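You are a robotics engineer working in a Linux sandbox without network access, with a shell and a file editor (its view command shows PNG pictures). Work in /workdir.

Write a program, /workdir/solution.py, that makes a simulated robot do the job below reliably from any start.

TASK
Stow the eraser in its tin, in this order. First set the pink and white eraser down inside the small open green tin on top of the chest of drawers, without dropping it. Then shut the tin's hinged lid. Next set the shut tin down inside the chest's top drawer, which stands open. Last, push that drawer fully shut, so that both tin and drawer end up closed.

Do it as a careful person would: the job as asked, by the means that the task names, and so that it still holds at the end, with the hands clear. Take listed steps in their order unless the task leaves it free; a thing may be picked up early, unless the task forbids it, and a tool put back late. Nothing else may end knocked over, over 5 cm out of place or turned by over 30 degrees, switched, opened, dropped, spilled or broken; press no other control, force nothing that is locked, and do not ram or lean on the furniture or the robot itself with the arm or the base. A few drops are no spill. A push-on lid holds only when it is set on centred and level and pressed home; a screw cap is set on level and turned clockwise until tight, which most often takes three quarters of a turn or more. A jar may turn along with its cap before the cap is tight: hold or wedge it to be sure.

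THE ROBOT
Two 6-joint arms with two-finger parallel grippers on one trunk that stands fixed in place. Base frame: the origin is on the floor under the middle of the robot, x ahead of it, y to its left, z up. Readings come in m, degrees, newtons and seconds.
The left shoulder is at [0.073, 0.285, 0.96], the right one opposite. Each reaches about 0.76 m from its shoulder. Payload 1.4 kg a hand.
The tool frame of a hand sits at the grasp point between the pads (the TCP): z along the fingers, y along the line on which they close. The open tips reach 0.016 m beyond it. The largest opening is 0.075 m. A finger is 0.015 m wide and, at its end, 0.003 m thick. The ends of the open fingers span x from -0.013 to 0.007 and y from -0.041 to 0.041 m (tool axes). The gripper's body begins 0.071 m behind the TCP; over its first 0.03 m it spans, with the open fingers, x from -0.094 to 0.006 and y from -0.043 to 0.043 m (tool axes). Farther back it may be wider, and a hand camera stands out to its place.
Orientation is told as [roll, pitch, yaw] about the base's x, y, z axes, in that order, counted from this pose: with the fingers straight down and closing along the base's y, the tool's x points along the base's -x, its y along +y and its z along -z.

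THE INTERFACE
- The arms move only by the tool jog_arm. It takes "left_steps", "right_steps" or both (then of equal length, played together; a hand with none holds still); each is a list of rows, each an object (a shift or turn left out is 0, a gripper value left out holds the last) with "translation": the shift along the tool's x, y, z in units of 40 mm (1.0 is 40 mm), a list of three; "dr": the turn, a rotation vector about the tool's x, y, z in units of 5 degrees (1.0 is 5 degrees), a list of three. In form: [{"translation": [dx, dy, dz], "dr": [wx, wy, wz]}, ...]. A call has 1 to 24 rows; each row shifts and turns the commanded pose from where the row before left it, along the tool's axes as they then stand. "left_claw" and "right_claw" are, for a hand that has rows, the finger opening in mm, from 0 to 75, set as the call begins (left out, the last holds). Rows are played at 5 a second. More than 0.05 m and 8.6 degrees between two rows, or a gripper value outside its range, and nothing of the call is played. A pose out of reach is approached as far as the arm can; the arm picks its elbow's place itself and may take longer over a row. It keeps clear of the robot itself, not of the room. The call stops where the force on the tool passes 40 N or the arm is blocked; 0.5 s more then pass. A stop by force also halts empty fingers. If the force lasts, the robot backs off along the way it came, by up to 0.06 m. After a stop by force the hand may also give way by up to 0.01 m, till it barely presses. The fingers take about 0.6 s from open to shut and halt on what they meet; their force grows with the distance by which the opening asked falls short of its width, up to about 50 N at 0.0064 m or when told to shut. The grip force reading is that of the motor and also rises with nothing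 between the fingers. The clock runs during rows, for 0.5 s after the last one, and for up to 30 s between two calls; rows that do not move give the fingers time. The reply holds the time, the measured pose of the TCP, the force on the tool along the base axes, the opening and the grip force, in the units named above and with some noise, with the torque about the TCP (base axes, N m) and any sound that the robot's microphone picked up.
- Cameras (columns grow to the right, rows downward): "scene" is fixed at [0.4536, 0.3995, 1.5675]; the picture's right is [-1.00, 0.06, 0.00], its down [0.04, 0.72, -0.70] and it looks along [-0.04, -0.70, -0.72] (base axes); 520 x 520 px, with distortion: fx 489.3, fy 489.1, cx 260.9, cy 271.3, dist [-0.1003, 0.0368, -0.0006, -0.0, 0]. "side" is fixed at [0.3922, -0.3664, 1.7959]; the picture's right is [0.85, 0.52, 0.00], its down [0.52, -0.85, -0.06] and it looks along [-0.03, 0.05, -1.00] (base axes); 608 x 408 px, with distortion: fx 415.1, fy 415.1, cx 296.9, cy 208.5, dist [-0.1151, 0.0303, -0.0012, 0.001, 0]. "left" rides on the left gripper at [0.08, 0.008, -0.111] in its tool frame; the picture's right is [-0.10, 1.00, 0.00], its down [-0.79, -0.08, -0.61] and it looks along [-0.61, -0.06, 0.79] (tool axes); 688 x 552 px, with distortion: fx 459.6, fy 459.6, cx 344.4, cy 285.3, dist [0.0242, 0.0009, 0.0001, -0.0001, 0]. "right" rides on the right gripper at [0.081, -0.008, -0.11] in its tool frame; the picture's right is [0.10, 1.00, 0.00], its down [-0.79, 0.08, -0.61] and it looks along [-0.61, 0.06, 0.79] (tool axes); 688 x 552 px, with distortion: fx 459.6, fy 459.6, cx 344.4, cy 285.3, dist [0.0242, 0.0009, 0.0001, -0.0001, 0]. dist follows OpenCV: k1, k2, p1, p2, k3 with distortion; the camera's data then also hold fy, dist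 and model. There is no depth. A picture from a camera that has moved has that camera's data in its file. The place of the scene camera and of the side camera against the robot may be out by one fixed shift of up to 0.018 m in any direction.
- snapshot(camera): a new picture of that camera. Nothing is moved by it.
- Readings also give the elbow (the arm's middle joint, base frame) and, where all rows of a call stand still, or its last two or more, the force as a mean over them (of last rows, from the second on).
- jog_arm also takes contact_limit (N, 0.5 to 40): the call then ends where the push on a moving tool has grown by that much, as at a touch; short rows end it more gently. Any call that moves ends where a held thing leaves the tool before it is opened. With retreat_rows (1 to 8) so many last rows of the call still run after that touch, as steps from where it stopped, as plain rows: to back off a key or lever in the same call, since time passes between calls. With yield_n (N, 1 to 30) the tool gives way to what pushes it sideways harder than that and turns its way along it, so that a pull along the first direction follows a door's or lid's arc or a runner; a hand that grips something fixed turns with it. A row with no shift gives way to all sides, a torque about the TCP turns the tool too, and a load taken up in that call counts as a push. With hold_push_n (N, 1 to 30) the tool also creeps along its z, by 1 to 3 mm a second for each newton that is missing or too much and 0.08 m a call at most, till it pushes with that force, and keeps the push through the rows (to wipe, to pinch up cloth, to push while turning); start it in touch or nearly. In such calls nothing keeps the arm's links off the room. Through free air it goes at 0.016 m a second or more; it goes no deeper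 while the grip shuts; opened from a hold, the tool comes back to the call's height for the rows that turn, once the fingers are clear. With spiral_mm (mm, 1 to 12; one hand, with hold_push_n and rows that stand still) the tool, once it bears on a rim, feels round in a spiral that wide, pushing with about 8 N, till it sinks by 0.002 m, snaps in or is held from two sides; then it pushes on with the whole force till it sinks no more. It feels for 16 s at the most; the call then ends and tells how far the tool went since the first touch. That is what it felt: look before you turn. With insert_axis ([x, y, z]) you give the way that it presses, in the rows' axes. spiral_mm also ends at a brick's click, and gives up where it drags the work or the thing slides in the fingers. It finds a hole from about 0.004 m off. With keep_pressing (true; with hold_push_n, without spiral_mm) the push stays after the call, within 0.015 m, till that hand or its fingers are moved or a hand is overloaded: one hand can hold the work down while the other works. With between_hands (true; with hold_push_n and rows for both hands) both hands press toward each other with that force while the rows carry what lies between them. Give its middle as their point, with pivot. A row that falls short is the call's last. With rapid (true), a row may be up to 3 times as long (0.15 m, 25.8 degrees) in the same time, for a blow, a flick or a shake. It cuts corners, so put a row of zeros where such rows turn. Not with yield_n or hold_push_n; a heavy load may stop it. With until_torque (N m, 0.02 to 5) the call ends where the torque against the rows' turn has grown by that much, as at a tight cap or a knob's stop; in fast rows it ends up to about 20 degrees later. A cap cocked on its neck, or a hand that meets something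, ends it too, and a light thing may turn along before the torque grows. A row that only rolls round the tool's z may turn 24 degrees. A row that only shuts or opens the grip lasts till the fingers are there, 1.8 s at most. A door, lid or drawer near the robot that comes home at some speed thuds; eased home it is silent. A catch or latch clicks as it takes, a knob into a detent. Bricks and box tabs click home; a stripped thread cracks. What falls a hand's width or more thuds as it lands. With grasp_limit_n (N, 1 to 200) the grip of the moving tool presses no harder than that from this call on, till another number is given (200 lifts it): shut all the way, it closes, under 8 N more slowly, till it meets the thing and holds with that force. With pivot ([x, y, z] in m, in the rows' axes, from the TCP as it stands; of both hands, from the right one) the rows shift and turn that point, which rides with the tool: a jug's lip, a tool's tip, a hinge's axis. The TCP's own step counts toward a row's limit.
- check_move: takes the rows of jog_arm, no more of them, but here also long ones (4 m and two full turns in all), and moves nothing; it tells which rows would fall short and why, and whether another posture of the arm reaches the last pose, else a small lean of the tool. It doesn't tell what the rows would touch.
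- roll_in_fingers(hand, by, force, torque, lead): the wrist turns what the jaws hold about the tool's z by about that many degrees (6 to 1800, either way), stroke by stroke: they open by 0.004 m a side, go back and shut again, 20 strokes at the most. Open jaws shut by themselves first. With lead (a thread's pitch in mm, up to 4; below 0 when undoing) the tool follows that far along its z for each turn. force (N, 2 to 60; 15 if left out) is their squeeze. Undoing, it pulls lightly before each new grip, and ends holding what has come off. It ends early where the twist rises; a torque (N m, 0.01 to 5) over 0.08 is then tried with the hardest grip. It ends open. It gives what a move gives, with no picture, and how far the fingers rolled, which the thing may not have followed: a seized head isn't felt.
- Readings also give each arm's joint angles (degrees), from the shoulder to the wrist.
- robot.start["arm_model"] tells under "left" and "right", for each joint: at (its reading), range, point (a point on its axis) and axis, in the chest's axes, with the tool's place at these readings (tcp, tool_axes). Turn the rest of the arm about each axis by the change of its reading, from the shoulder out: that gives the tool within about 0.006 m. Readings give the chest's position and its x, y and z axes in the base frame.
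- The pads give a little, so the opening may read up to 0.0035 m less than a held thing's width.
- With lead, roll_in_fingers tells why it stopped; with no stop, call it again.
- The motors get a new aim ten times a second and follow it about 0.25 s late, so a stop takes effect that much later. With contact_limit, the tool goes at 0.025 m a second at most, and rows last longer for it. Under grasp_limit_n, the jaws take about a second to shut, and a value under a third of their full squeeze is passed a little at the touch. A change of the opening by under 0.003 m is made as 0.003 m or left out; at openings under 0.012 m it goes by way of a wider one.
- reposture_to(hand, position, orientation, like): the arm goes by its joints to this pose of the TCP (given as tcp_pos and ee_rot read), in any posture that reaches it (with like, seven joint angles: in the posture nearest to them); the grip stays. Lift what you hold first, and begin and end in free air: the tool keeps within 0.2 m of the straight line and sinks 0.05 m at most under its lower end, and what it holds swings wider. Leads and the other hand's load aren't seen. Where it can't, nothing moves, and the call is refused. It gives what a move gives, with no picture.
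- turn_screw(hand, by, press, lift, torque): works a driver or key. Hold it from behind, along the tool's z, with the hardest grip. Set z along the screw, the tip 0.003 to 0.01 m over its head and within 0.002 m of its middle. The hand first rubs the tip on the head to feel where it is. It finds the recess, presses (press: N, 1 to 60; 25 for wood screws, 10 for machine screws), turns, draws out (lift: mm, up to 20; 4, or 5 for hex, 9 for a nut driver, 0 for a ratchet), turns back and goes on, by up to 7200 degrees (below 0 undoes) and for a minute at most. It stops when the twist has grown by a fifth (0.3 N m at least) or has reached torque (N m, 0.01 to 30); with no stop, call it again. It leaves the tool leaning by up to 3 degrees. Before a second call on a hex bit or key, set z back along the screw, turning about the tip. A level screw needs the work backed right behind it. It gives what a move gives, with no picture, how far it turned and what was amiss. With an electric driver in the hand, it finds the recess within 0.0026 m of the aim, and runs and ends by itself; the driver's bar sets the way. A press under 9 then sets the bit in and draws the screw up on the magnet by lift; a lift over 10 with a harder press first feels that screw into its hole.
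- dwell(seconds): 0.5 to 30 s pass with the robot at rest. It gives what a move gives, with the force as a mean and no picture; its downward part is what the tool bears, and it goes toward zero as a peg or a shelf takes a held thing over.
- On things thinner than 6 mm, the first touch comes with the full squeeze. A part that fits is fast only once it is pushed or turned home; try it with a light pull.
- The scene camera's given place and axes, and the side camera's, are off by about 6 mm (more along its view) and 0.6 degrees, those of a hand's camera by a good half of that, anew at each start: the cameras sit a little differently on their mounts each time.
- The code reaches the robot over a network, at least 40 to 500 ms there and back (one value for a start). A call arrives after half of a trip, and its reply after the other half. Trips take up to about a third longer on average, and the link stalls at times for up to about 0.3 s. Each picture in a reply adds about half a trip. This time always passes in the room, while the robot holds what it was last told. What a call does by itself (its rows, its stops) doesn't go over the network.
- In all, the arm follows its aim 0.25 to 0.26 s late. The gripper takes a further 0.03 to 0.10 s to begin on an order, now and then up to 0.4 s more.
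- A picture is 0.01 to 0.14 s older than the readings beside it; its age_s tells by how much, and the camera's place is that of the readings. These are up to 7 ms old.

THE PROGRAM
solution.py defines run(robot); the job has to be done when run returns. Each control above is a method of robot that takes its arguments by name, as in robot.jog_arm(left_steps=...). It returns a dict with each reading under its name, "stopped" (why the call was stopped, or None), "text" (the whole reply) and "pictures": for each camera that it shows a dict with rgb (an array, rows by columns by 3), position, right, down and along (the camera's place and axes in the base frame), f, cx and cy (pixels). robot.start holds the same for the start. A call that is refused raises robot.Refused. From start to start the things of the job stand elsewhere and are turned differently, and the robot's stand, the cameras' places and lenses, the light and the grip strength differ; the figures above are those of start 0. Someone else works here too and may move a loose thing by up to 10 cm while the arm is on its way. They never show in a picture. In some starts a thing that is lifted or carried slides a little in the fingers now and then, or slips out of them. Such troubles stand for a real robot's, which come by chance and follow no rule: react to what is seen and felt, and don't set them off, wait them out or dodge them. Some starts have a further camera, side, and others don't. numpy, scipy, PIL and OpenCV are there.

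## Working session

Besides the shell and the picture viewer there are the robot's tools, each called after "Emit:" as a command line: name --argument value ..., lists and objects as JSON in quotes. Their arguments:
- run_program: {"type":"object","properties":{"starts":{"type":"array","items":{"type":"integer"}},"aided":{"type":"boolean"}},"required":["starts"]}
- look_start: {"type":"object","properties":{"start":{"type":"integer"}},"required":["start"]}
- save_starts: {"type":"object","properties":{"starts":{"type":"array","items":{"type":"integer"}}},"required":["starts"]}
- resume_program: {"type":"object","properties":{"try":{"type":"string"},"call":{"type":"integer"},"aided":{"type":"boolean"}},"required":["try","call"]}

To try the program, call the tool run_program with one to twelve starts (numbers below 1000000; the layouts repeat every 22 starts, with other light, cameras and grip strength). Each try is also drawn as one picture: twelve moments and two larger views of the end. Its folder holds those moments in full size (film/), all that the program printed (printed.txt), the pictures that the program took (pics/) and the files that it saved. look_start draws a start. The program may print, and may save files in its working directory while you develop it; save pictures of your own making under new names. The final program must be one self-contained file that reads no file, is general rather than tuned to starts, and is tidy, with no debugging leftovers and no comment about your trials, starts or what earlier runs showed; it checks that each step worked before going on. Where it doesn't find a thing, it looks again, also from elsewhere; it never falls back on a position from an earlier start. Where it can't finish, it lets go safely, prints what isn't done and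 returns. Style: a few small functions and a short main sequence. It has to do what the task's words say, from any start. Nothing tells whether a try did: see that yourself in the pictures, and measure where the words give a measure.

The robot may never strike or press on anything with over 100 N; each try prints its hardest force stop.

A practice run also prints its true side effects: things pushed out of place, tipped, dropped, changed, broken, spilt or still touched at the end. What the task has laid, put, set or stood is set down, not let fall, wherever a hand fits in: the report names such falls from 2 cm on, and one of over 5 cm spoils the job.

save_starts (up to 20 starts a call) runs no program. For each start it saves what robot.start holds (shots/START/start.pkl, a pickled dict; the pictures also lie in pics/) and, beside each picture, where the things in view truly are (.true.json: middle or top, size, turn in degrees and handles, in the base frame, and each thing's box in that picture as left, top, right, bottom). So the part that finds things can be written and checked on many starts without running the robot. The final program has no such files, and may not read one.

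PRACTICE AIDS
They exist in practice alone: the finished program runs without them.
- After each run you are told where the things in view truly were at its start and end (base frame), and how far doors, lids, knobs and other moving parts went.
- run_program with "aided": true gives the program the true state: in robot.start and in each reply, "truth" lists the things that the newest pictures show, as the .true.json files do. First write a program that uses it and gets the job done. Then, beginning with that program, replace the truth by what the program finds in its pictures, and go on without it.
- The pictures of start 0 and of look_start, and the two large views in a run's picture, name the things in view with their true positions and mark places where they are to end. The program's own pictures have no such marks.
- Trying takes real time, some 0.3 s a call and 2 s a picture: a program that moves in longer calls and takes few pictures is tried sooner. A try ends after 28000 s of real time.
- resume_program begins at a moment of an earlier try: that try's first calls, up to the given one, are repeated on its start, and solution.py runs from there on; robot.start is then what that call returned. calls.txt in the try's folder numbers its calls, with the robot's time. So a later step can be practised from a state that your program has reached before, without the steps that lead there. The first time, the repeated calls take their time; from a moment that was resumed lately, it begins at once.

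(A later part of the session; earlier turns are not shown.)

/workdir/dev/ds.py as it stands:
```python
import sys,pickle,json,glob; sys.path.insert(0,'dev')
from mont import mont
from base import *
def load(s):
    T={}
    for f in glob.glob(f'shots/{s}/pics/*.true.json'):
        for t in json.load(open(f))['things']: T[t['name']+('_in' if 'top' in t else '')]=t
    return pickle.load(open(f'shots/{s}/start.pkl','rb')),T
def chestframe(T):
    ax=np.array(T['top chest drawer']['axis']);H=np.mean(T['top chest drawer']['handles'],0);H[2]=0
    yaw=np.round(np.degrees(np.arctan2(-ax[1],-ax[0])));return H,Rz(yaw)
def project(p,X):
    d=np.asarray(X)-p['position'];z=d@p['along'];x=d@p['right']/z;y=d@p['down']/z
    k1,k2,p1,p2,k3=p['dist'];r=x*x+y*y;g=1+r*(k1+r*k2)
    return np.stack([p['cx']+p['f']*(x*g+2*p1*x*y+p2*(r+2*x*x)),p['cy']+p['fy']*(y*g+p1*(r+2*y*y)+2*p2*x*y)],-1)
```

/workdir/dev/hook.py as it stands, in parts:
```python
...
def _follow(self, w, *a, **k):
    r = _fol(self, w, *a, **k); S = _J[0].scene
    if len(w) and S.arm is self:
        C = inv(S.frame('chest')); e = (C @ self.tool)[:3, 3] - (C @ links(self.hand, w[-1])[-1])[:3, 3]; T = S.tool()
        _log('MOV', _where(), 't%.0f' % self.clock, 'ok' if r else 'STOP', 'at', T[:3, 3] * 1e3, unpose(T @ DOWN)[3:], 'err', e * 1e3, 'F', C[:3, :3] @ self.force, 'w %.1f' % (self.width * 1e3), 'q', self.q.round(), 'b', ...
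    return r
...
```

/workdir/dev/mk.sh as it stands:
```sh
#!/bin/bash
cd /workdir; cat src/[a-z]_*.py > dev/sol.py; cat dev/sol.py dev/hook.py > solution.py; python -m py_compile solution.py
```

```bash
cd /workdir && cat src/e_arm.py src/f_plans.py
```

```text
# ---------------------------------------------------------------- moving the arm

class Trouble(Exception):
    """Something went otherwise than planned."""


class Arm:
    """Drives one arm through joint angles, making up for the friction in its joints."""

    FRICTION = np.array([0.17, 0.5, 0.27, 0.2, 0.2, 0.25])

    def __init__(self, robot, hand):
        self.robot, self.hand = robot, hand
        self.read(robot.start)
        self.aim, self.claw = self.tool, 75
        self.way, self.bias = np.zeros(6), np.zeros(6)
        self.mount = inv(self.tool) @ Picture(hand, robot.start["pictures"][hand]).frame

    def read(self, reply):
        self.tool = pose(*reply[self.hand + "_tcp_pos"], *reply[self.hand + "_ee_rot"]) @ DOWN
        self.q = joints_for(self.hand, self.tool)
        self.width = reply[self.hand + "_gripper_width"]
        self.force = np.array(reply[self.hand + "_ft_force"])

    def jog(self, rows, **options):
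        """Play the rows; tells why they were stopped, if they were."""
        for first in range(0, len(rows), 24):
            steps = {self.hand + "_steps": rows[first:first + 24], self.hand + "_claw": self.claw}
            reply = self.robot.jog_arm(**steps, **options)
            self.read(reply)
            if reply["stopped"]:
                self.aim = self.tool
                return reply["stopped"]
        return None

    def follow(self, waypoints, speed=0.15, touching=False, **options):
        """Go through these joint readings. In free air, learn from how far short of the last one the arm rests."""
        rows, last = [], self.q
        for q in between(self.hand, [self.q, *waypoints], speed / 5):
            self.way = np.where(np.abs(q - last) > 0.04, np.sign(q - last), self.way)
            aim = links(self.hand, q + self.bias + self.way * self.FRICTION)[-1]
            shift, turn = step_between(self.aim, aim)
            rows.append({"translation": (shift / 0.04).tolist(), "dr": (turn / 5).tolist()})
            self.aim, last = aim, q
        stopped = self.jog(rows + [{}], **options)
        if not stopped and not touching:
            if np.abs(last - self.q).max() > 5:
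                self.aim = self.tool
                return "the arm fell short of its aim"
            self.bias += (last - self.q).clip(-0.7, 0.7)
        return stopped

    def grip(self, width, **options):
        if self.claw != 1000 * width:
            self.claw = 1000 * width
            self.jog([{}] * 6, **options)


def between(hand, waypoints, step):
    """Joint angles along straight joint moves, with the tool going at most about this far from one to the next."""
    path = []
    for a, b in zip(waypoints, waypoints[1:]):
        tools = [links(hand, q)[-1] for q in np.linspace(a, b, 5)]
        shift, turn = np.linalg.norm([step_between(*pair) for pair in zip(tools, tools[1:])], axis=2).max(axis=0)
        count = math.ceil(4 * max(shift / step, turn / min(6.5, 300 * step), 0.01))
        path += list(np.linspace(a, b, count + 1)[1:])
    return path


# ---------------------------------------------------------------- planning

PLATFORM = Box((-0.06, 0.17), (-0.42, 0.42), (0.84, 0.9))
COLUMN = Box((-0.07, 0.07), (-0.07, 0.07), (0, 1.6), 0.07)
TIN_WALLS = [Box((-0.04, 0.04), (0.0225, 0.0275), (0, 0.026)), Box((-0.04, 0.04), (-0.0275, -0.0225), (0, 0.026)),
             Box((0.035, 0.04), (-0.025, 0.025), (0, 0.026)), Box((-0.04, -0.035), (-0.025, 0.025), (0, 0.026))]


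def hand_spheres(width):
    """Spheres (x, y, z, radius) that cover the hand with a little to spare, in the tool frame."""
    z, back, front, thickness = np.array(FINGER[::-1]).T
    spheres = [(x, side * (width / 2 + y), level, np.interp(level, (-0.07, -0.01), (0.003, 0)))
               for level in np.linspace(-0.07, FINGER_TIP, 15) for side in (-1, 1)
               for x in np.linspace(np.interp(level, z, back), np.interp(level, z, front), 7)
               for y in (0, np.interp(level, z, thickness))]
    spheres += [(x, y, level, 0.013) for x in np.linspace(-0.09, -0.003, 6) for y in np.linspace(-0.033, 0.033, 5)
                for level in (-0.07, -0.095)]
    spheres += [(-0.044, 0, level, 0.036) for level in np.linspace(-0.19, -0.11, 4)]
    spheres += [(x, 0, -0.118, 0.016) for x in (0.01, 0.035, 0.06)] + [(0.085, 0, -0.118, 0.034)]
    return np.array(spheres)


class Planner:
    """Checks poses of the tool, given in the chest's frame, for reach and for room."""

    def __init__(self, scene, width, without=None, opening=None):
        self.hand, self.chest, self.tool = scene.arm.hand, scene.frame("chest"), scene.tool()
        self.offsets = scene["joints"][:6].copy()
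        self.shoulder = (inv(self.chest) @ SHOULDER[self.hand])[:3, 3]
        self.spheres = hand_spheres(width)
        drawer = pose(-scene["chest"][6] if opening is None else -opening)
        self.boxes = [(np.eye(4), CHEST_TOP, 0), (inv(self.chest), PLATFORM, 0.02), (inv(self.chest), COLUMN, 0.02)]
        self.boxes += [(drawer, box, 0.001) for box in [DRAWER_FRONT, *DRAWER_WALLS]]
        for name in scene.known & set(SHAPES) - {scene.held, without, "eraser"}:
            for frame, box in parts(name, scene[name]):
                self.boxes += [(frame, wall, 0 if name == "tin" else 0.012) for wall in (TIN_WALLS if box is TIN else [box])]
        load = carry(DOWN, corners(scene.held, scene[scene.held])[::3]) if scene.held else np.zeros((0, 3))
        self.load = np.c_[load, np.zeros(len(load))]

    def joints(self, tool, margin):
        """Joint readings that bring the tool there and stay this far inside their ranges, or None."""
        q = joints_for(self.hand, self.chest @ tool)
        if q is None or np.any(np.abs(q - self.offsets - JOINT_RANGE.mean(axis=0)) > np.ptp(JOINT_RANGE, axis=0) / 2 - margin):
            return None
        return q - self.offsets

    def room(self, path, loaded=False):
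        """The least distance between the arm and the things around it along these joint readings."""
        spheres = np.vstack([self.spheres, self.load]) if loaded else self.spheres
        centres, radii = [], []
        for q in path:
            _, elbow, forearm, _, tool = inv(self.chest) @ links(self.hand, q + self.offsets)
            centres += [carry(tool, spheres[:, :3]), np.linspace(elbow[:3, 3], forearm[:3, 3], 5),
                        carry(forearm, [(-0.05, 0, WRIST), (-0.08, 0, WRIST)])]
            radii += [spheres[:, 3], [0.045] * 5, [0.038] * 2]
        centres, radii = np.vstack(centres), np.concatenate(radii)
        return min((box.distance(carry(inv(frame), centres)) - radii).min() - margin for frame, box, margin in self.boxes)

    def choose(self, options, path_of, wanted):
        """Of (cost, ...) options, the cheapest whose path is in reach and has room: (cost, first pose of that path)."""
        best = (math.inf, None)
        for cost, *details in sorted(options, key=lambda option: option[0]):
            if cost >= best[0]:
                break
            tools = path_of(*details)
            path = list(itertools.takewhile(lambda q: q is not None, (self.joints(tool, 4) for tool in tools)))
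            if len(path) == len(tools):
                room = self.room(path)
                cost += 5000 * max(wanted - room, 0) + min(np.linalg.norm(step_between(self.tool, tools[0])[1]), 20) / 8
                if room > -0.001 and cost < best[0]:
                    best = cost, tools[0]
        return best

    def bearing(self, point):
        x, y = point[:2] - self.shoulder[:2]
        return math.degrees(math.atan2(y, x))

    def leaned(self, tool, angle):
        """The pose with the fingers swung this far away from the shoulder."""
        outward = pose(*tool[:3, 3], yaw=self.bearing(tool[:3, 3]))
        return outward @ pose(pitch=-angle) @ inv(outward) @ tool

    def raised(self, tool, height):
        """The pose lifted to at least this height, leaning as little as its reach allows."""
        leaning = (self.leaned(up(tool, max(height - tool[2, 3], 0)), angle) for angle in sorted(range(-30, 50), key=abs))
        return next((option for option in leaning if self.joints(option, 3) is not None), tool)

    def straight(self, start, goal):
        """Waypoints that keep the tool on the straight line, unless it has to turn far."""
        shift, turn = step_between(start, goal)
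        count = math.ceil(np.linalg.norm(shift) / 0.025 + 1e-6) if np.linalg.norm(turn) < 45 else 1
        waypoints = []
        for share in np.linspace(0, 1, count + 1)[1:]:
            step = pose(*share * shift)
            step[:3, :3] = cv2.Rodrigues(np.radians(share * turn))[0]
            waypoints.append(self.joints(start @ step, 0))
        if waypoints[-1] is None:
            raise Trouble("a pose is out of reach")
        return [q for q in waypoints if q is not None]

    def route(self, q, goal):
        """Waypoints from the present readings to the goal, no higher than is needed to clear everything."""
        routes = [self.straight(self.tool, goal)]
        enough = min(self.room([q, routes[0][-1]], True) - 0.002, 0.015)
        rooms = [self.room(between(self.hand, [q, *routes[0]], 0.008), True)]
        for height in (0.04, 0.06, 0.08, 0.11, 0.14, 0.17):
            if rooms[-1] > enough:
                break
            start, end = self.raised(self.tool, height), self.raised(goal, height)
            routes.append(self.straight(self.tool, start) + self.straight(start, end)[-1:] + self.straight(end, goal))
            rooms.append(self.room(between(self.hand, [q, *routes[-1]], 0.008), True))
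        if max(rooms) < min(enough, 0) - 0.003:
            raise Trouble("the way is blocked")
        return routes[np.argmax(rooms)]


# ---------------------------------------------------------------- where to grip, set down and push

# For each thing: its body, and how far above its underside the fingertips take it.
BODY, TIP_HEIGHT = {"eraser": ERASER, "tin": TIN}, {"eraser": 0.003, "tin": 0.008}
PLAY = 0.0075
DETOUR = 100


def floor_under(point):
    return 0 if point[0] > 0 else DRAWER_FLOOR


def span(name, in_hand):
    """The size of a thing between the fingers, given its pose in the tool frame."""
    return 2 * BODY[name].half[np.abs(in_hand[1, :3]).argmax()]


def resting(name, in_hand, frame):
    """The tool holding a thing at a frame, lifted till neither the thing nor a fingertip is lower than that frame."""
    tool = frame @ inv(in_hand)
    points = np.vstack([carry(in_hand, BODY[name].points), fingertips(span(name, in_hand) + PLAY) + [0, 0, 0.001]])
    return up(tool, frame[2, 3] - carry(tool, points)[:, 2].min())


def place_in_tin(scene, name, in_hand):
    """The best pose of the tool for setting a thing down in the tin: (cost, pose or None)."""
    def path_of(yaw, pitch, roll, aside):
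        tool = resting(name, in_hand, scene.frame("tin") @ pose(0, -aside, TIN_FLOOR, yaw=yaw) @ pose(roll=roll, pitch=pitch))
        return [tool, up(tool, 0.035)]

    options = [(2 * abs(pitch) + abs(roll) + 500 * aside, yaw, pitch, roll, aside) for yaw in (0, 180)
               for pitch in range(-15, 16, 5) for roll in range(-24, 25, 4) for aside in (0, 0.003)]
    return Planner(scene, span(name, in_hand) + 0.004).choose(options, path_of, 0.002)


def place_in_drawer(scene, name, in_hand):
    """The same for the middle of the gap between the drawer's front wall and the chest's top."""
    def path_of(y, yaw, pitch, roll):
        tool = resting(name, in_hand, pose(gap, y, DRAWER_FLOOR, yaw=yaw) @ pose(roll=roll, pitch=pitch))
        return [up(tool, height) for height in (0, 0.03, 0.06, 0.11, 0.16)]

    gap = (DRAWER_WALLS[0].points[:, 0].max() - scene["chest"][6]) / 2
    options = [(20 * abs(y + 0.12) + 2 * abs(pitch) + 2 * abs(roll), y, yaw, pitch, roll) for y in np.arange(-0.25, 0.01, 0.05)
               for yaw in (90, -90) for pitch in range(-12, 13, 4) for roll in range(-8, 9, 4)]
    return Planner(scene, span(name, in_hand) + PLAY, without=name).choose(options, path_of, 0.004)


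def place_on_top(scene, name, in_hand):
    """The same for a free spot on the chest's top where the thing is easy to pick up again."""
    def path_of(x, y, yaw):
        tool = resting(name, in_hand, pose(x, y, yaw=yaw))
        return [tool, up(tool, 0.03)]

    planner, options = Planner(scene, span(name, in_hand) + PLAY), []
    others = [scene[other][:2] for other in scene.known & set(SHAPES) - scene.shut_away - {name}]
    for x, y, yaw in itertools.product(np.arange(0.05, 0.3, 0.03), np.arange(-0.35, -0.1, 0.03), range(0, 360, 20)):
        if all(math.dist(other, (x, y)) > 0.105 for other in others):
            far = max(math.dist(planner.shoulder[:2], (x, y)) - 0.42, 0)
            askew = abs(wrap(yaw - planner.bearing(np.array([x, y])), 180))
            options.append((200 * far + askew / 6 + 50 * math.dist(planner.tool[:2, 3], (x, y)), x, y, yaw))
    return planner.choose(options, path_of, 0.002)


def grip_on(name, yaw, pitch, roll):
    """The tool across a thing, in that thing's frame, with the pads a little behind its middle."""
    turn = pose(yaw=yaw) @ pose(roll=roll) @ pose(pitch=pitch) @ DOWN
    lowest = carry(turn, fingertips(open_width(name, inv(turn))))[:, 2].min()
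    x, y, _ = carry(turn, (-0.006, 0, FINGER_TIP - 0.006))
    return pose(-x, -y, TIP_HEIGHT[name] - lowest) @ turn


def open_width(name, in_hand):
    return min(span(name, in_hand) + 0.022, 0.075)


def plan_grip(scene, name, place):
    """The best grip from which a thing can be set down in its place; else one for fetching it nearer first."""
    def path_of(*angles):
        tool = scene.frame(name) @ grip_on(name, *angles)
        return [tool, up(tool, 0.03)]

    def choose(options, yaw):
        return Planner(scene, open_width(name, pose(yaw=yaw))).choose(options, path_of, 0.003)

    plans = [(math.inf, None)]
    for pitch in sorted(range(-45, 46, 5), key=abs):
        cost, tool = choose([(abs(pitch) / 3 + 1.5 * abs(roll), yaw, pitch, roll) for yaw in (0, 180) for roll in range(-16, 17, 4)], 0)
        if cost < min(plan[0] for plan in plans):
            plans.append((cost + place(scene, name, inv(tool) @ scene.frame(name))[0], tool))
    if min(plan[0] for plan in plans) > DETOUR:
        for side in (0, 90) if name == "eraser" else (0,):
            plans.append(choose([(DETOUR + abs(pitch) / 6 + abs(roll) + abs(skew), side + yaw + skew, pitch, roll)
                                 for yaw in (0, 180) for skew in range(-20, 21, 10)
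                                 for pitch in range(-60, 61, 6) for roll in range(-30, 31, 6)], side))
    return min(plans, key=lambda plan: plan[0])


def lid_path(scene, tool):
    """Poses of the shut fingers, turned like this tool: from behind the lid, round the hinge and onto the shut lid."""
    turn = pose(*-tool[:3, 3]) @ tool
    tips = [(0, 0.036, 0.034)] + [(0, 0.04 * math.cos(a), 0.04 * math.sin(a)) for a in np.radians(np.linspace(60, 168, 10))]
    return [pose(*tip) @ turn @ pose(z=-FINGER_TIP) for tip in carry(scene.frame("tin") @ HINGE, tips)]


def plan_lid(scene):
    """The best pose of the shut fingers behind the open lid."""
    def path_of(yaw, lean):
        path = lid_path(scene, planner.leaned(scene.frame("tin") @ pose(yaw=yaw) @ DOWN, lean))
        q = planner.joints(path[0], 0)
        return path + [up(path[0], 0.03)] if q is not None and planner.room([q]) > 0.003 else [pose(z=-9)]

    planner = Planner(scene, 0)
    options = [(lean + abs(wrap(yaw, 180)) / 6, yaw, lean) for yaw in range(0, 360, 15) for lean in range(0, 61, 5)]
    return Planner(scene, 0, without="tin").choose(options, path_of, 0.003)


def drawer_face(opening):
    return DRAWER_FRONT.points[:, 0].min() - opening


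def pushing(opening, y, spin, tilt):
    """The tool with its shut fingertips against the drawer's front, when the drawer stands this far open."""
    turn = pose(pitch=-tilt) @ pose(yaw=spin) @ DOWN
    tips = carry(turn, fingertips(0))
    return pose(drawer_face(opening) - tips[:, 0].max(), y, -0.07 - tips[:, 2].min()) @ turn


def plan_push(scene):
    """Poses from a little before the drawer's front to where it is shut, each leaning as near to 50 degrees as it may."""
    openings = np.linspace(scene["chest"][6] + 0.025, 0, 6)
    planners = [Planner(scene, 0, opening=opening - 0.007) for opening in openings]
    best = (math.inf, None)
    for y, spin in itertools.product((0, -0.06, 0.06, -0.12, 0.12), range(0, 360, 30)):
        cost, path = 150 * abs(y), []
        for opening, planner in zip(openings, planners):
            if cost < best[0]:
                extra, tool = planner.choose([(abs(tilt - 50) / 5, tilt) for tilt in range(10, 81, 10)],
                                             lambda tilt: [pushing(opening - ahead, y, spin, tilt) for ahead in (0, 0.001)], 0.004)
                cost, path = cost + extra, path + [tool]
        if cost < best[0]:
            best = cost, path
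    return best
```

```bash
cd /workdir && cat src/g_job.py
```

```text
# ---------------------------------------------------------------- looking, picking up and setting down

HOVER = 0.13
SIDES = (0, 70, -70, 35, -35, 90, -90, 0, 60, -60)
SEARCH = [(0.13, -0.25), (0.13, -0.05), (-0.05, -0.15), (0.3, -0.25), (-0.05, 0.05)]


def feasible(plan, what):
    """The pose of a plan, if there is one."""
    if plan[1] is None:
        raise Trouble(f"the arm finds no way {what}")
    return plan[1]


class Job:
    """The robot, what it knows, and the moves that the steps share."""

    def __init__(self, robot):
        self.robot, self.scene, self.arm = robot, Scene(), None
        self.fixed = [camera for camera in ("scene", "side") if camera in robot.start["pictures"]]
        self.good_views, self.held_width = 0, 0

    def picture(self, camera):
        return Picture(camera, self.robot.snapshot(camera=camera)["pictures"][camera])

    def survey(self):
        """Look through the fixed cameras; tells what they show unmoved."""
        steady, moved = set(), set()
        for camera in self.fixed:
            self.scene.update(self.picture(camera))
            steady, moved = steady | self.scene.steady, moved | self.scene.seen - self.scene.steady
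        return steady - moved

    def look(self):
        """Look through the hand's camera. Until the arm's errors are known, the fixed cameras vouch for the things."""
        for _ in range(3):
            picture = self.picture(self.arm.hand)
            trusted = self.survey() if self.good_views < 2 else set()
            if self.good_views >= 2 or "tin" in trusted:
                break
        self.scene.update(picture, trusted)
        self.good_views += bool(self.scene.steady)

    def move(self, waypoints, speed, **options):
        """Follow the waypoints, and make sure that nothing was in the way and that nothing was lost."""
        scene, stopped = self.scene, self.arm.follow(waypoints, speed, **options)
        if scene.held and (self.arm.width < self.held_width - 0.008 or "left the tool" in str(stopped)):
            name = scene.held
            scene.leave(floor_under(scene.tool()[:3, 3]))
            raise Trouble(f"the {name} slipped out of the fingers")
        if stopped and not options.get("touching"):
            raise Trouble(stopped)

    def travel(self, goal):
        """Go to a pose by a free route, or as near to it in lean as the reach allows."""
        planner = Planner(self.scene, self.arm.width)
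        self.move(planner.route(self.arm.q, planner.raised(goal, -1)), 0.1 if self.scene.held else 0.15)

    def slide(self, *goals, speed=0.05, **options):
        """Move the tool straight from goal to goal."""
        planner = Planner(self.scene, self.arm.width)
        self.move([q for a, b in zip((planner.tool, *goals), goals) for q in planner.straight(a, b)], speed, **options)

    def rise(self, height=0.06):
        """Take the hand straight up to this height, if it is lower."""
        planner = Planner(self.scene, self.arm.width)
        if planner.tool[2, 3] < height - 0.01:
            self.slide(planner.raised(planner.tool, height), speed=0.08)

    def look_at(self, point, side):
        """Look down on a point, with the hand turned about this far from the way the arm points."""
        def path_of(extra, back, lean):
            tool = planner.leaned(pose(*point, HOVER, yaw=planner.bearing(point) + side + extra) @ pose(-back) @ DOWN, lean)
            return [pose(*tool[:2, 2] * HOVER / tool[2, 2]) @ tool]

        planner, point = Planner(self.scene, self.arm.width), np.array(point[:2])
        options = [(abs(extra) / 3 + 200 * abs(back) + abs(lean), extra, back, lean) for extra in range(-60, 61, 20)
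                   for back in (-0.03, 0, 0.03, 0.07, 0.1) for lean in range(-18, 50, 6)]
        self.travel(feasible(planner.choose(options, path_of, 0.01), "to a good view"))
        self.look()

    def find(self, name, views=1):
        """Look at a thing from one side after another until enough pictures agree with what came before."""
        scene, search = self.scene, itertools.cycle(SEARCH)
        for side in SIDES:
            self.look_at(scene[name] if name in scene.known else next(search), side)
            views -= name in scene.steady
            if views == 0:
                return
            if name not in scene.seen:
                scene.known.discard(name)
                self.survey()
        raise Trouble(f"the {name} is not to be seen")

    def approach(self, plan, heights, landmark):
        """Come down in stages over the planned pose, looking and planning anew at each until the plan stays the same."""
        goal = plan()
        for height in heights:
            for _ in range(3):
                self.travel(up(goal, height))
                self.look()
                if landmark not in self.scene.seen:
                    raise Trouble(f"the {landmark} is not where it was")
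                last, goal = goal, plan()
                shift, turn = np.linalg.norm(step_between(last, goal), axis=1)
                if shift < 0.006 and turn < 7:
                    break
            else:
                raise Trouble(f"the {landmark} does not keep still")
        return goal

    def pick_up(self, name, place):
        """Grip a thing in a way that suits its place, and lift it a little."""
        def plan():
            tool = feasible(plan_grip(scene, name, place), f"to grip the {name}")
            arm.grip(open_width(name, inv(tool) @ scene.frame(name)))
            return tool

        scene, arm = self.scene, self.arm
        goal = self.approach(plan, (0.07, 0.035), name)
        self.slide(up(goal, 0.008), speed=0.04)
        self.slide(goal, speed=0.03)
        arm.grip(0, grasp_limit_n=20)
        if not -0.005 < arm.width - span(name, inv(goal) @ scene.frame(name)) < 0.009:
            arm.grip(open_width(name, inv(goal) @ scene.frame(name)))
            raise Trouble(f"the fingers missed the {name}")
        scene.take(name)
        self.held_width = arm.width
        self.slide(up(goal, 0.025))
        self.look()

    def plan_place(self, place):
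        return place(self.scene, self.scene.held, DOWN @ self.scene.frame(self.scene.held))

    def set_down(self, place, heights, landmark):
        """Lower the held thing until it rests in its place, let go and lift the fingers off it."""
        scene, name = self.scene, self.scene.held
        goal = self.approach(lambda: feasible(self.plan_place(place), f"to set the {name} down"), heights, landmark)
        floor = carry(goal @ DOWN, corners(name, scene[name]))[:, 2].min()
        self.slide(up(goal, 0.025), speed=0.04)
        self.slide(up(goal, -0.002), speed=0.02, touching=True, contact_limit=10)
        if scene.tool()[2, 3] > goal[2, 3] + 0.007:
            raise Trouble(f"the {name} met something before its place")
        self.arm.grip(self.held_width + PLAY)
        scene.leave(floor)
        self.slide(up(goal, 0.035), speed=0.04)

    def put_aside(self):
        self.set_down(place_on_top, (0.035,), self.scene.held)


# ---------------------------------------------------------------- the steps; each tells whether it finds its work done

def get_ready(job):
    """Find the chest and the things on it, choose the nearer arm, swing the other aside and learn the arm's errors."""
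    robot, scene = job.robot, job.scene
    if not job.arm:
        pictures = [job.picture(camera) for camera in job.fixed]
        fits = (find_chest(picture, picture.frame) for picture in pictures)
        chest = next((state for score, state in fits if score > 70), None)
        if chest is None:
            raise Trouble("the chest is not to be seen")
        scene.reset("chest", chest, [0.02, 0.03, 0, 0, 0, 2, 0.02])
        for picture in pictures:
            scene.update(picture)
        places = carry(scene.frame("chest"), [scene[name][:3] if name in scene.known else (0.1, 0, 0) for name in TRACKED])
        hands = sorted(SHOULDER, key=lambda hand: np.linalg.norm(places - SHOULDER[hand][:3, 3], axis=1).max())
        job.arm = scene.arm = Arm(robot, hands[0])
        idle = Arm(robot, hands[1])
        if idle.q[0] * idle.tool[1, 3] < 0 or abs(idle.tool[1, 3]) < 0.25:
            idle.follow([idle.q * [0, 1, 1, 1, 1, 0]])
    job.find("tin", views=3)
    return True


def eraser_in_tin(scene):
    inside = carry(inv(scene.frame("tin")), corners("eraser", scene["eraser"]))
    return np.all(np.abs(inside[:, :2]) < TIN.half[:2] + 0.003)


def stow_eraser(job):
    scene = job.scene
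    if not scene.held:
        job.arm.grip(0.046)
        job.find("eraser")
        if eraser_in_tin(scene):
            return "tin" in scene.seen
        job.pick_up("eraser", place_in_tin)
    elif "tin" not in scene.steady:
        job.find("tin")
    if job.plan_place(place_in_tin)[1] is None:
        job.put_aside()
    else:
        job.set_down(place_in_tin, (0.07, 0.04), "tin")
    return False


def shut_lid(job):
    scene = job.scene
    if scene["tin"][6] < 10:
        job.arm.grip(0.071)
        job.find("tin", views=2)
        if scene["tin"][6] < 4:
            return True
    job.arm.grip(0)
    goal = job.approach(lambda: feasible(plan_lid(scene), "behind the lid"), (0.045,), "tin")
    path = lid_path(scene, goal)
    job.slide(path[0])
    job.slide(*path[1:-2], speed=0.04, touching=True)
    job.slide(*path[-2:], up(path[-1], -0.005), speed=0.012, touching=True)
    scene.reset("tin", np.r_[scene["tin"][:6], 0], [0.003, 0.003, 0, 0, 0, 3, 10])
    scene.shut_away.add("eraser")
    job.rise(0.09)
    return False


def stow_tin(job):
    scene = job.scene
    if not scene.held:
        if "tin" not in scene.steady:
            job.find("tin")
        if scene["tin"][2] < DRAWER_FLOOR / 2:
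            return True
        job.pick_up("tin", place_in_drawer)
    if job.plan_place(place_in_drawer)[1] is None:
        job.put_aside()
    else:
        job.set_down(place_in_drawer, (0.17, 0.14), "chest")
        job.rise(0.02)
        job.look()
    return False


def shut_drawer(job):
    """Push the front in with the fingertips until it gives no further; where they then stand tells if it is shut."""
    def opening():
        return drawer_face(0) - carry(scene.tool(), fingertips(0))[:, 0].max()

    scene = job.scene
    job.arm.grip(0)
    path = feasible(plan_push(scene), "to push the drawer")
    job.travel(path[0])
    job.slide(*path[1:-1], pose(-0.005) @ path[-1], speed=0.04, touching=True)
    for depth in np.arange(0, 0.03, 0.005):
        before = opening()
        job.slide(pose(depth) @ path[-1], speed=0.02, touching=True)
        if before - opening() < 0.002 and opening() + depth > 0.007:
            break
    left_open = opening()
    scene["chest"][6] = max(left_open, 0)
    job.slide(pose(-0.04) @ scene.tool())
    job.rise(0.05)
    return abs(left_open) < 0.007


# ---------------------------------------------------------------- main sequence

STEPS = [(get_ready, "find the things"), (stow_eraser, "set the eraser down in the tin"), (shut_lid, "shut the lid"),
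         (stow_tin, "set the tin down in the drawer"), (shut_drawer, "push the drawer shut")]


def see_through(job, step, rounds=8):
    """Repeat a step until it finds its work done; after trouble, draw back and look round first."""
    upset = False
    for _ in range(rounds):
        try:
            if upset and job.arm:
                job.rise()
                job.survey()
            upset = False
            if step(job):
                return True
        except (Trouble, job.robot.Refused) as trouble:
            print("Trying again:", trouble)
            upset = True
    return False


def let_go(job):
    """Set down what the hand holds and draw back."""
    if job.scene.held:
        job.put_aside()
    if job.arm:
        job.rise(HOVER)
    return True


def run(robot):
    job = Job(robot)
    for index, (step, _) in enumerate(STEPS):
        if not see_through(job, step):
            see_through(job, let_go, rounds=3)
            print("Not done:", ", ".join(words for _, words in STEPS[index:]))
            return
    print("Done: the eraser is in the shut tin, and the tin in the shut drawer.")
```

```bash
cd /workdir && sed -i "s/'ok' if r else 'STOP'/'STOP' if r else 'ok'/" dev/hook.py && dev/mk.sh && cat dev/mock.py && export OMP_NUM_THREADS=1 OPENBLAS_NUM_THREADS=1 && (timeout 500 python dev/mock.py '(2,3,4,6,7,8,9,10,11)' > /tmp/m1.txt 2>&1 & timeout 500 python dev/mock.py '(12,13,14,15,16,17,18,19,21)' > /tmp/m2.txt 2>&1; wait); cat /tmp/m1.txt /tmp/m2.txt | cut -c1-300
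```

```text
"""Kinematic stand-in: exercises the planning and the step logic without pictures."""
import sys,time,traceback; sys.path.insert(0,'dev')
import ds,sol; from sol import *
np.set_printoptions(precision=0,suppress=True,linewidth=200)
class Rb:
    class Refused(Exception):pass
    def __init__(s,d):
        s.start=d;s.T={h:pose(*d[h+'_tcp_pos'],*d[h+'_ee_rot'])@DOWN for h in SHOULDER};s.w={h:.075 for h in SHOULDER};s.rows=0;s.ev=[];s.minroom=1
    def jog_arm(s,**k):
        h='left' if 'left_steps' in k else 'right';S=s.job.scene;r={'stopped':None}
        for row in k[h+'_steps']:
            st=pose(*np.array(row.get('translation',[0,0,0]))*.04);v=np.array(row.get('dr',[0.,0,0]))*5;st[:3,:3]=cv2.Rodrigues(np.radians(v))[0]
            if np.linalg.norm(st[:3,3])>.05 or np.linalg.norm(v)>8.6:s.ev.append('LONGROW')
            s.T[h]=s.T[h]@st;s.rows+=1
        T=s.T[h];s.w[h]=k[h+'_claw']/1e3
        if 'grasp_limit_n' in k:
            t=inv(S.frame('chest'))@T;n=min(('tin','eraser') if not S.shut_away else ('tin',),key=lambda n:np.linalg.norm(S[n][:3]-t[:3,3]));s.hw=span(n,inv(t)@S.frame(n));s.ev.append(f'{n[0]}{unpose(inv(S.frame(n))@t@DOWN)[3:]}')
        if k[h+'_claw']==0 and (S.held or 'grasp_limit_n' in k):s.w[h]=s.hw
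        if S.held and k[h+'_claw']>0:s.ev.append(f'>{unpose(S.tool()@DOWN@S.frame(S.held))[:5]*[100,100,100,1,1]}')
        if s.job.arm and S.shut_away and not S.held and S['tin'][2]<-.1 and k[h+'_claw']==0:
            x=carry(inv(S.frame('chest'))@T,fingertips(0))
            if x[:,2].min()<-.05 and x[:,0].max()>drawer_face(0):T=S.frame('chest')@pose(drawer_face(0)-x[:,0].max())@inv(S.frame('chest'))@T;s.push=unpose(inv(S.frame('chest'))@T@DOWN)*[100,100,100,1,1,1]
        u=unpose(T@DOWN);r.update({h+'_tcp_pos':u[:3],h+'_ee_rot':u[3:],h+'_gripper_width':s.w[h],h+'_ft_force':[0,0,0]});return r
def fake(self):
    S=self.scene;S.seen={'tin','eraser','chest'};S.steady={'tin','eraser'};self.robot.looks+=1;return S.steady
Job.look=Job.survey=fake;Arm.FRICTION=np.zeros(6)
def go(s,move=None,seed=0):
    d,T=ds.load(s);H,R=ds.chestframe(T);org=H+R@[.182,0,.8];yaw=np.degrees(np.arctan2(R[1,0],R[0,0]));rb=Rb(d);rb.looks=0;rb.push=''
    job=rb.job=Job(rb);S=job.scene;S.reset('chest',np.r_[org,0,0,yaw,.17],[]);job.arm=S.arm=Arm(rb,'left' if yaw>10 else 'right')
    for n,k in(('tin','mint tin'),('eraser','eraser')):S.reset(n,np.r_[((T[k]['centre']-org)@R)[:2],0,0,0,T[k]['yaw']-yaw,105*(n=='tin')],[])
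    S.reset('mug',[.342,-.29,0,0,0,210,0],[]);S.reset('stapler',[.342,-.12,0,0,0,10,0],[]);S.reset('bowl',[.088,.315,0,0,0,10,0],[])
    if move:
        g=np.random.default_rng(seed+100*s);o=S[move].copy()
        for _ in range(99):
            a=g.uniform(0,7);S[move][:]=o+[*g.uniform(.06,.1)*np.array([np.cos(a),np.sin(a)]),0,0,0,g.uniform(-15,15),0];p=S[move][:2]
            if .03<p[0] and -.37<p[1]<-.1 and all(math.dist(p,S[n][:2])>.085 for n in SHAPES if n!=move):break
    t=time.time();msgs=[];sol.print=lambda *a:msgs.append(' '.join(map(str,a)).replace('Trying again: ',''));J=sol.Job;sol.Job=lambda r:job
    try:sol.run(rb)
    except Exception:msgs.append(traceback.format_exc()[-500:])
    sol.Job=J
    print(s,f'{move} {p*100}' if move else '',f'{time.time()-t:.0f}s {rb.rows/5:.0f}s L{rb.looks}',*rb.ev,'push',rb.push,[m[:45] if 'File' not in m else m for m in dict.fromkeys(msgs) if not m.startswith('Done')] or '',flush=True)
if __name__=='__main__':
    for s in eval(sys.argv[1]):go(s,*sys.argv[2:3],*map(int,sys.argv[3:]))
2  11s 82s L19 e[  4. -20. 179.] >[ 15. -21.   0.  -0.  -0.] t[0. 0. 0.] >[ -6. -10. -15.  -0.   0.] push [ -0.  -0.  -6. -46.  23. 110.] 
3  10s 87s L19 e[   0.    0. -180.] >[  8. -20.   0.   4.   0.] t[   0.   -0. -180.] >[ -6. -10. -15.  -0.  -0.] push [ -0.  -0.  -6. -50.   0.  90.] 
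4  13s 90s L19 e[  0. -15.  -0.] >[ 17. -11.   0.   4.  -0.] t[ -0. -15.   0.] >[ -6. -10. -15.   0.   0.] push [ -0.  -0.  -6. -50.   0.  90.] 
6  11s 85s L19 e[ 0. -5. -0.] >[ 14. -20.   0.  -4.  -0.] t[  -0.   -5. -180.] >[ -6. -10. -15.  -0.  -0.] push [ -0.  -0.  -6. -50.   0.  90.] 
7  13s 85s L19 e[  -0.  -35. -180.] >[  3. -20.   0.  -4.  -0.] t[ 0.  0. -0.] >[ -6. -10. -15.  -0.   0.] push [ -0.  -0.  -6. -50.   0.  90.] 
8  13s 93s L19 e[ -0. -20.  -0.] >[  4. -11.   0.  -4.   0.] t[  -0.   -5. -180.] >[ -6. -10. -15.  -0.   0.] push [ -0.  -0.  -6. -50.   0.  90.] 
9  19s 89s L19 e[ 0. -0.  0.] >[  7. -14.   0.   4.  -0.] t[ -0.   0. 180.] >[ -6. -10. -15.  -0.   0.] push [ -0.  -0.  -6. -46.  23. 110.] 
10  13s 83s L19 e[  -0.  -10. -180.] >[  6. -17.   0.  -4.   0.] t[  0. -10.  -0.] >[ -6. -10. -15.   0.   0.] push [ -0.  -0.  -6. -50.   0.  90.] 
11  9s 86s L19 e[-0.  0.  0.] >[ 15. -12.   0.  -4.  -0.] t[  0.  -0. 180.] >[ -6. -10. -15.   0.  -0.] push [ -0.  -0.  -6. -46.  23. 110.] 
12  7s 93s L19 e[ 12.  -0. 180.] >[ 11. -14.   0.   8.  -0.] t[-0. -0.  0.] >[ -6. -10. -15.  -0.   0.] push [ -0.  -0.  -6. -50.   0.  90.] 
13  20s 99s L19 e[  -0.  -10. -180.] >[ 16. -19.   0.   4.   0.] t[  0.  -5. 180.] >[ -6. -10. -15.   0.  -0.] push [ -0.  -0.  -6. -46.  23. 110.] 
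14  9s 17s L18 push  ['the arm finds no way to grip the eraser', 'Not done: set the eraser down in the tin, shu']
15  15s 94s L19 e[-0. -5. -0.] >[  3. -15.   0.  -4.  -0.] t[  0.  -0. 180.] >[ -6. -10. -15.  -0.   0.] push [ -0.  -0.  -6. -50.   0.  90.] 
16  13s 89s L19 e[  0. -35.  -0.] >[ 14. -16.   0.  -4.   0.] t[-0. -0. -0.] >[ -6. -10. -15.  -0.   0.] push [ -0.  -0.  -6. -46.  23. 110.] 
17  15s 81s L19 e[  -0.  -10. -180.] >[  6. -13.   0.  -4.  -0.] t[ -0. -10.   0.] >[ -6. -10. -15.   0.   0.] push [ -0.  -0.  -6. -50.   0.  90.] 
18  19s 92s L19 e[  -0.    0. -180.] >[  7. -19.   0.  -4.   0.] t[-0. -0.  0.] >[ -6. -10. -15.   0.  -0.] push [ -0.  -0.  -6. -46.  23. 110.] 
19  11s 88s L19 e[-8. -5.  1.] >[  8. -18.   0.   4.   0.] t[ -0.   0. 180.] >[ -6. -10. -15.   0.   0.] push [ -0.  -0.  -6. -46.  23. 110.] 
21  9s 16s L18 push  ['the arm finds no way to grip the eraser', 'Not done: set the eraser down in the tin, shu']
```

Emit:
run_program --starts '[0,1,4,5]' --aided true

```text
start 0: the program ran to its end; ended at 323 s after 129 calls; force stops 0; side effects: none; picture: runs/009_start0/film.png
truly, at the start (base frame, m): eraser middle [0.369, -0.628, 0.806], turned 113.0 degrees; mint tin top [0.468, -0.501, 0.802], turned 14.0 degrees; mint tin lid middle [0.465, -0.465, 0.849], turned to 105.0 degrees (shut 0.0, open 105.0); mint tin middle [0.468, -0.501, 0.813], turned 4.0 degrees; top chest drawer inside top [0.5, -0.26, 0.653], turned -135.0 degrees; top chest drawer middle [0.458, -0.217, 0.679], slid to 0.17 (shut 0.0, open 0.343); face towel middle [0.636, -0.296, 0.803], its own corners [[0.841, -0.292, 0.803], [0.64, -0.1, 0.806], [0.44, -0.3, 0.803], [0.646, -0.491, 0.803]], 100% lying open
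truly, at the end (base frame, m): eraser middle [0.464, -0.372, 0.663], turned -136.0 degrees; mint tin top [0.468, -0.372, 0.654], turned 55.0 degrees; mint tin lid middle [0.468, -0.372, 0.683], turned to -0.0 degrees (shut 0.0, open 105.0); mint tin middle [0.468, -0.372, 0.666], turned 45.0 degrees; top chest drawer middle [0.578, -0.337, 0.679], slid to -0.0 (shut 0.0, open 0.343); face towel middle [0.636, -0.296, 0.803], its own corners [[0.841, -0.292, 0.803], [0.64, -0.1, 0.806], [0.44, -0.3, 0.803], [0.646, -0.491, 0.803]], 100% lying open; wash bowl middle [0.75, -0.064, 0.83], turned 135.0 degrees; hairbrush middle [0.756, -0.247, 0.673], turned -135.0 degrees; stapler middle [0.622, -0.552, 0.816], turned 145.0 degrees; second chest drawer middle [0.577, -0.337, 0.515], slid to 0.0 (shut 0.0, open 0.343); stapler arm middle [0.621, -0.551, 0.841], turned to -0.0 degrees (shut 0.0, open 9.0)
truly, parts that move: mint tin lid turns from 0 (shut) to 105 (open) degrees: 105 at the start, -0 to 105 on the way, -0 at the end; top chest drawer slides from 0 (shut) to 343 (open) mm: 170 at the start, 0 to 170 on the way, -0 at the end; stapler arm turns from 0 (shut) to 9 (open) degrees: -0 at the start, -0 to -0 on the way, -0 at the end; second chest drawer slides from 0 (shut) to 343 (open) mm: 0 at the start, 0 to 0 on the way, 0 at the end
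Trying again: the eraser met something before its place
Trying again: the eraser met something before its place
Trying again: the eraser met something before its place
Done: the eraser is in the shut tin, and the tin in the shut drawer.

start 1: the program ran to its end; ended at 422 s after 82 calls; force stops 0; side effects: none; picture: runs/009_start1/film.png
truly, at the start (base frame, m): eraser middle [0.622, -0.345, 0.806], turned -56.0 degrees; mint tin top [0.533, -0.24, 0.802], turned 176.0 degrees; mint tin lid middle [0.524, -0.275, 0.849], turned to 105.0 degrees (shut 0.0, open 105.0); mint tin middle [0.533, -0.24, 0.813], turned 166.0 degrees; top chest drawer inside top [0.537, -0.03, 0.653], turned -90.0 degrees; top chest drawer middle [0.477, -0.03, 0.679], slid to 0.17 (shut 0.0, open 0.343); wash bowl middle [0.575, 0.285, 0.83], turned 180.0 degrees; hairbrush middle [0.538, 0.16, 0.673], turned -90.0 degrees; face towel middle [0.66, 0.04, 0.803], its own corners [[0.801, 0.188, 0.803], [0.524, 0.182, 0.806], [0.523, -0.101, 0.803], [0.804, -0.091, 0.803]], 100% lying open
truly, at the end (base frame, m): eraser middle [0.622, -0.345, 0.806], turned -56.0 degrees; mint tin top [0.533, -0.24, 0.802], turned 176.0 degrees; mint tin lid middle [0.524, -0.275, 0.849], turned to 105.0 degrees (shut 0.0, open 105.0); mint tin middle [0.533, -0.24, 0.813], turned 166.0 degrees; top chest drawer inside top [0.537, -0.03, 0.653], turned -90.0 degrees; top chest drawer middle [0.477, -0.03, 0.679], slid to 0.17 (shut 0.0, open 0.343); mug middle [0.83, -0.32, 0.847], turned -150.0 degrees; wash bowl middle [0.575, 0.285, 0.83], turned 180.0 degrees; stapler middle [0.83, -0.15, 0.816], turned -170.0 degrees; stapler arm middle [0.829, -0.151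, 0.841], turned to -0.0 degrees (shut 0.0, open 9.0); hairbrush middle [0.538, 0.16, 0.673], turned -90.0 degrees; face towel middle [0.66, 0.04, 0.803], its own corners [[0.801, 0.188, 0.803], [0.524, 0.182, 0.806], [0.523, -0.101, 0.803], [0.804, -0.091, 0.803]], 100% lying open; sponge middle [0.791, 0.447, 1.066]
truly, parts that move: mint tin lid turns from 0 (shut) to 105 (open) degrees: 105 at the start, 105 to 105 on the way, 105 at the end; top chest drawer slides from 0 (shut) to 343 (open) mm: 170 at the start, 170 to 170 on the way, 170 at the end; stapler arm turns from 0 (shut) to 9 (open) degrees: -0 at the start, -0 to -0 on the way, -0 at the end
Trying again: the eraser is not where it was
Trying again: the eraser is not where it was
Trying again: the eraser is not where it was
Trying again: the eraser is not where it was
Trying again: the eraser is not where it was
Trying again: the eraser is not where it was
Trying again: the eraser is not where it was
Trying again: the eraser is not where it was
Not done: set the eraser down in the tin, shut the lid, set the tin down in the drawer, push the drawer shut

start 4: the program ran to its end; ended at 229 s after 79 calls; force stops 0; side effects: none; picture: runs/009_start4/film.png
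truly, at the start (base frame, m): eraser middle [0.464, -0.478, 0.806], turned 16.0 degrees; mint tin top [0.578, -0.429, 0.802], turned -30.0 degrees; mint tin lid middle [0.602, -0.401, 0.849], turned to 105.0 degrees (shut 0.0, open 105.0); mint tin middle [0.578, -0.429, 0.813], turned -40.0 degrees; top chest drawer middle [0.528, -0.217, 0.679], slid to 0.17 (shut 0.0, open 0.343)
truly, at the end (base frame, m): eraser middle [0.543, -0.368, 0.663], turned 45.0 degrees; mint tin top [0.543, -0.37, 0.654], turned 56.0 degrees; mint tin lid middle [0.543, -0.37, 0.683], turned to -0.0 degrees (shut 0.0, open 105.0); mint tin middle [0.543, -0.37, 0.666], turned 46.0 degrees; top chest drawer middle [0.649, -0.337, 0.679], slid to -0.0 (shut 0.0, open 0.343); face towel middle [0.707, -0.296, 0.803], its own corners [[0.912, -0.292, 0.803], [0.711, -0.1, 0.806], [0.51, -0.3, 0.803], [0.716, -0.491, 0.803]], 100% lying open; wash bowl middle [0.82, -0.064, 0.83], turned 135.0 degrees; hairbrush middle [0.827, -0.247, 0.673], turned -135.0 degrees; stapler middle [0.693, -0.552, 0.816], turned 145.0 degrees; second chest drawer middle [0.648, -0.337, 0.515], slid to 0.0 (shut 0.0, open 0.343); stapler arm middle [0.692, -0.551, 0.841], turned to -0.0 degrees (shut 0.0, open 9.0)
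truly, parts that move: mint tin lid turns from 0 (shut) to 105 (open) degrees: 105 at the start, -0 to 105 on the way, -0 at the end; top chest drawer slides from 0 (shut) to 343 (open) mm: 170 at the start, 0 to 170 on the way, -0 at the end; stapler arm turns from 0 (shut) to 9 (open) degrees: -0 at the start, -0 to -0 on the way, -0 at the end; second chest drawer slides from 0 (shut) to 343 (open) mm: 0 at the start, 0 to 0 on the way, 0 at the end; third chest drawer slides from 0 (shut) to 343 (open) mm: 0 at the start, 0 to 0 on the way, 0 at the end
Done: the eraser is in the shut tin, and the tin in the shut drawer.

start 5: the program ran to its end; ended at 222 s after 77 calls; force stops 0; side effects: none; picture: runs/009_start5/film.png
truly, at the start (base frame, m): eraser middle [0.272, -0.674, 0.806], turned -82.0 degrees; mint tin top [0.233, -0.501, 0.802], turned 80.0 degrees; mint tin lid middle [0.2, -0.488, 0.849], turned to 105.0 degrees (shut 0.0, open 105.0); mint tin middle [0.233, -0.501, 0.813], turned 70.0 degrees; top chest drawer inside top [0.429, -0.33, 0.653], turned -135.0 degrees; top chest drawer middle [0.387, -0.288, 0.679], slid to 0.17 (shut 0.0, open 0.343); mug middle [0.431, -0.742, 0.847], turned 165.0 degrees
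truly, at the end (base frame, m): mint tin top [0.437, -0.404, 0.654], turned 55.0 degrees; mint tin lid middle [0.437, -0.404, 0.683], turned to -0.0 degrees (shut 0.0, open 105.0); mint tin middle [0.437, -0.404, 0.666], turned 45.0 degrees; top chest drawer middle [0.507, -0.408, 0.679], slid to -0.0 (shut 0.0, open 0.343); face towel middle [0.566, -0.367, 0.803], its own corners [[0.771, -0.362, 0.803], [0.57, -0.171, 0.806], [0.369, -0.371, 0.803], [0.575, -0.562, 0.803]], 100% lying open; wash bowl middle [0.679, -0.134, 0.83], turned 135.0 degrees; hairbrush middle [0.686, -0.318, 0.673], turned -135.0 degrees; second chest drawer middle [0.507, -0.408, 0.515], slid to 0.0 (shut 0.0, open 0.343); stapler middle [0.552, -0.622, 0.816], turned 145.0 degrees; paint box middle [0.82, -0.325, 0.808], turned -135.0 degrees; stapler arm middle [0.55, -0.621, 0.841], turned to -0.0 degrees (shut 0.0, open 9.0)
truly, parts that move: mint tin lid turns from 0 (shut) to 105 (open) degrees: 105 at the start, -0 to 105 on the way, -0 at the end; top chest drawer slides from 0 (shut) to 343 (open) mm: 170 at the start, 0 to 170 on the way, -0 at the end; stapler arm turns from 0 (shut) to 9 (open) degrees: -0 at the start, -0 to -0 on the way, -0 at the end; second chest drawer slides from 0 (shut) to 343 (open) mm: 0 at the start, 0 to 0 on the way, 0 at the end
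Done: the eraser is in the shut tin, and the tin in the shut drawer.
```

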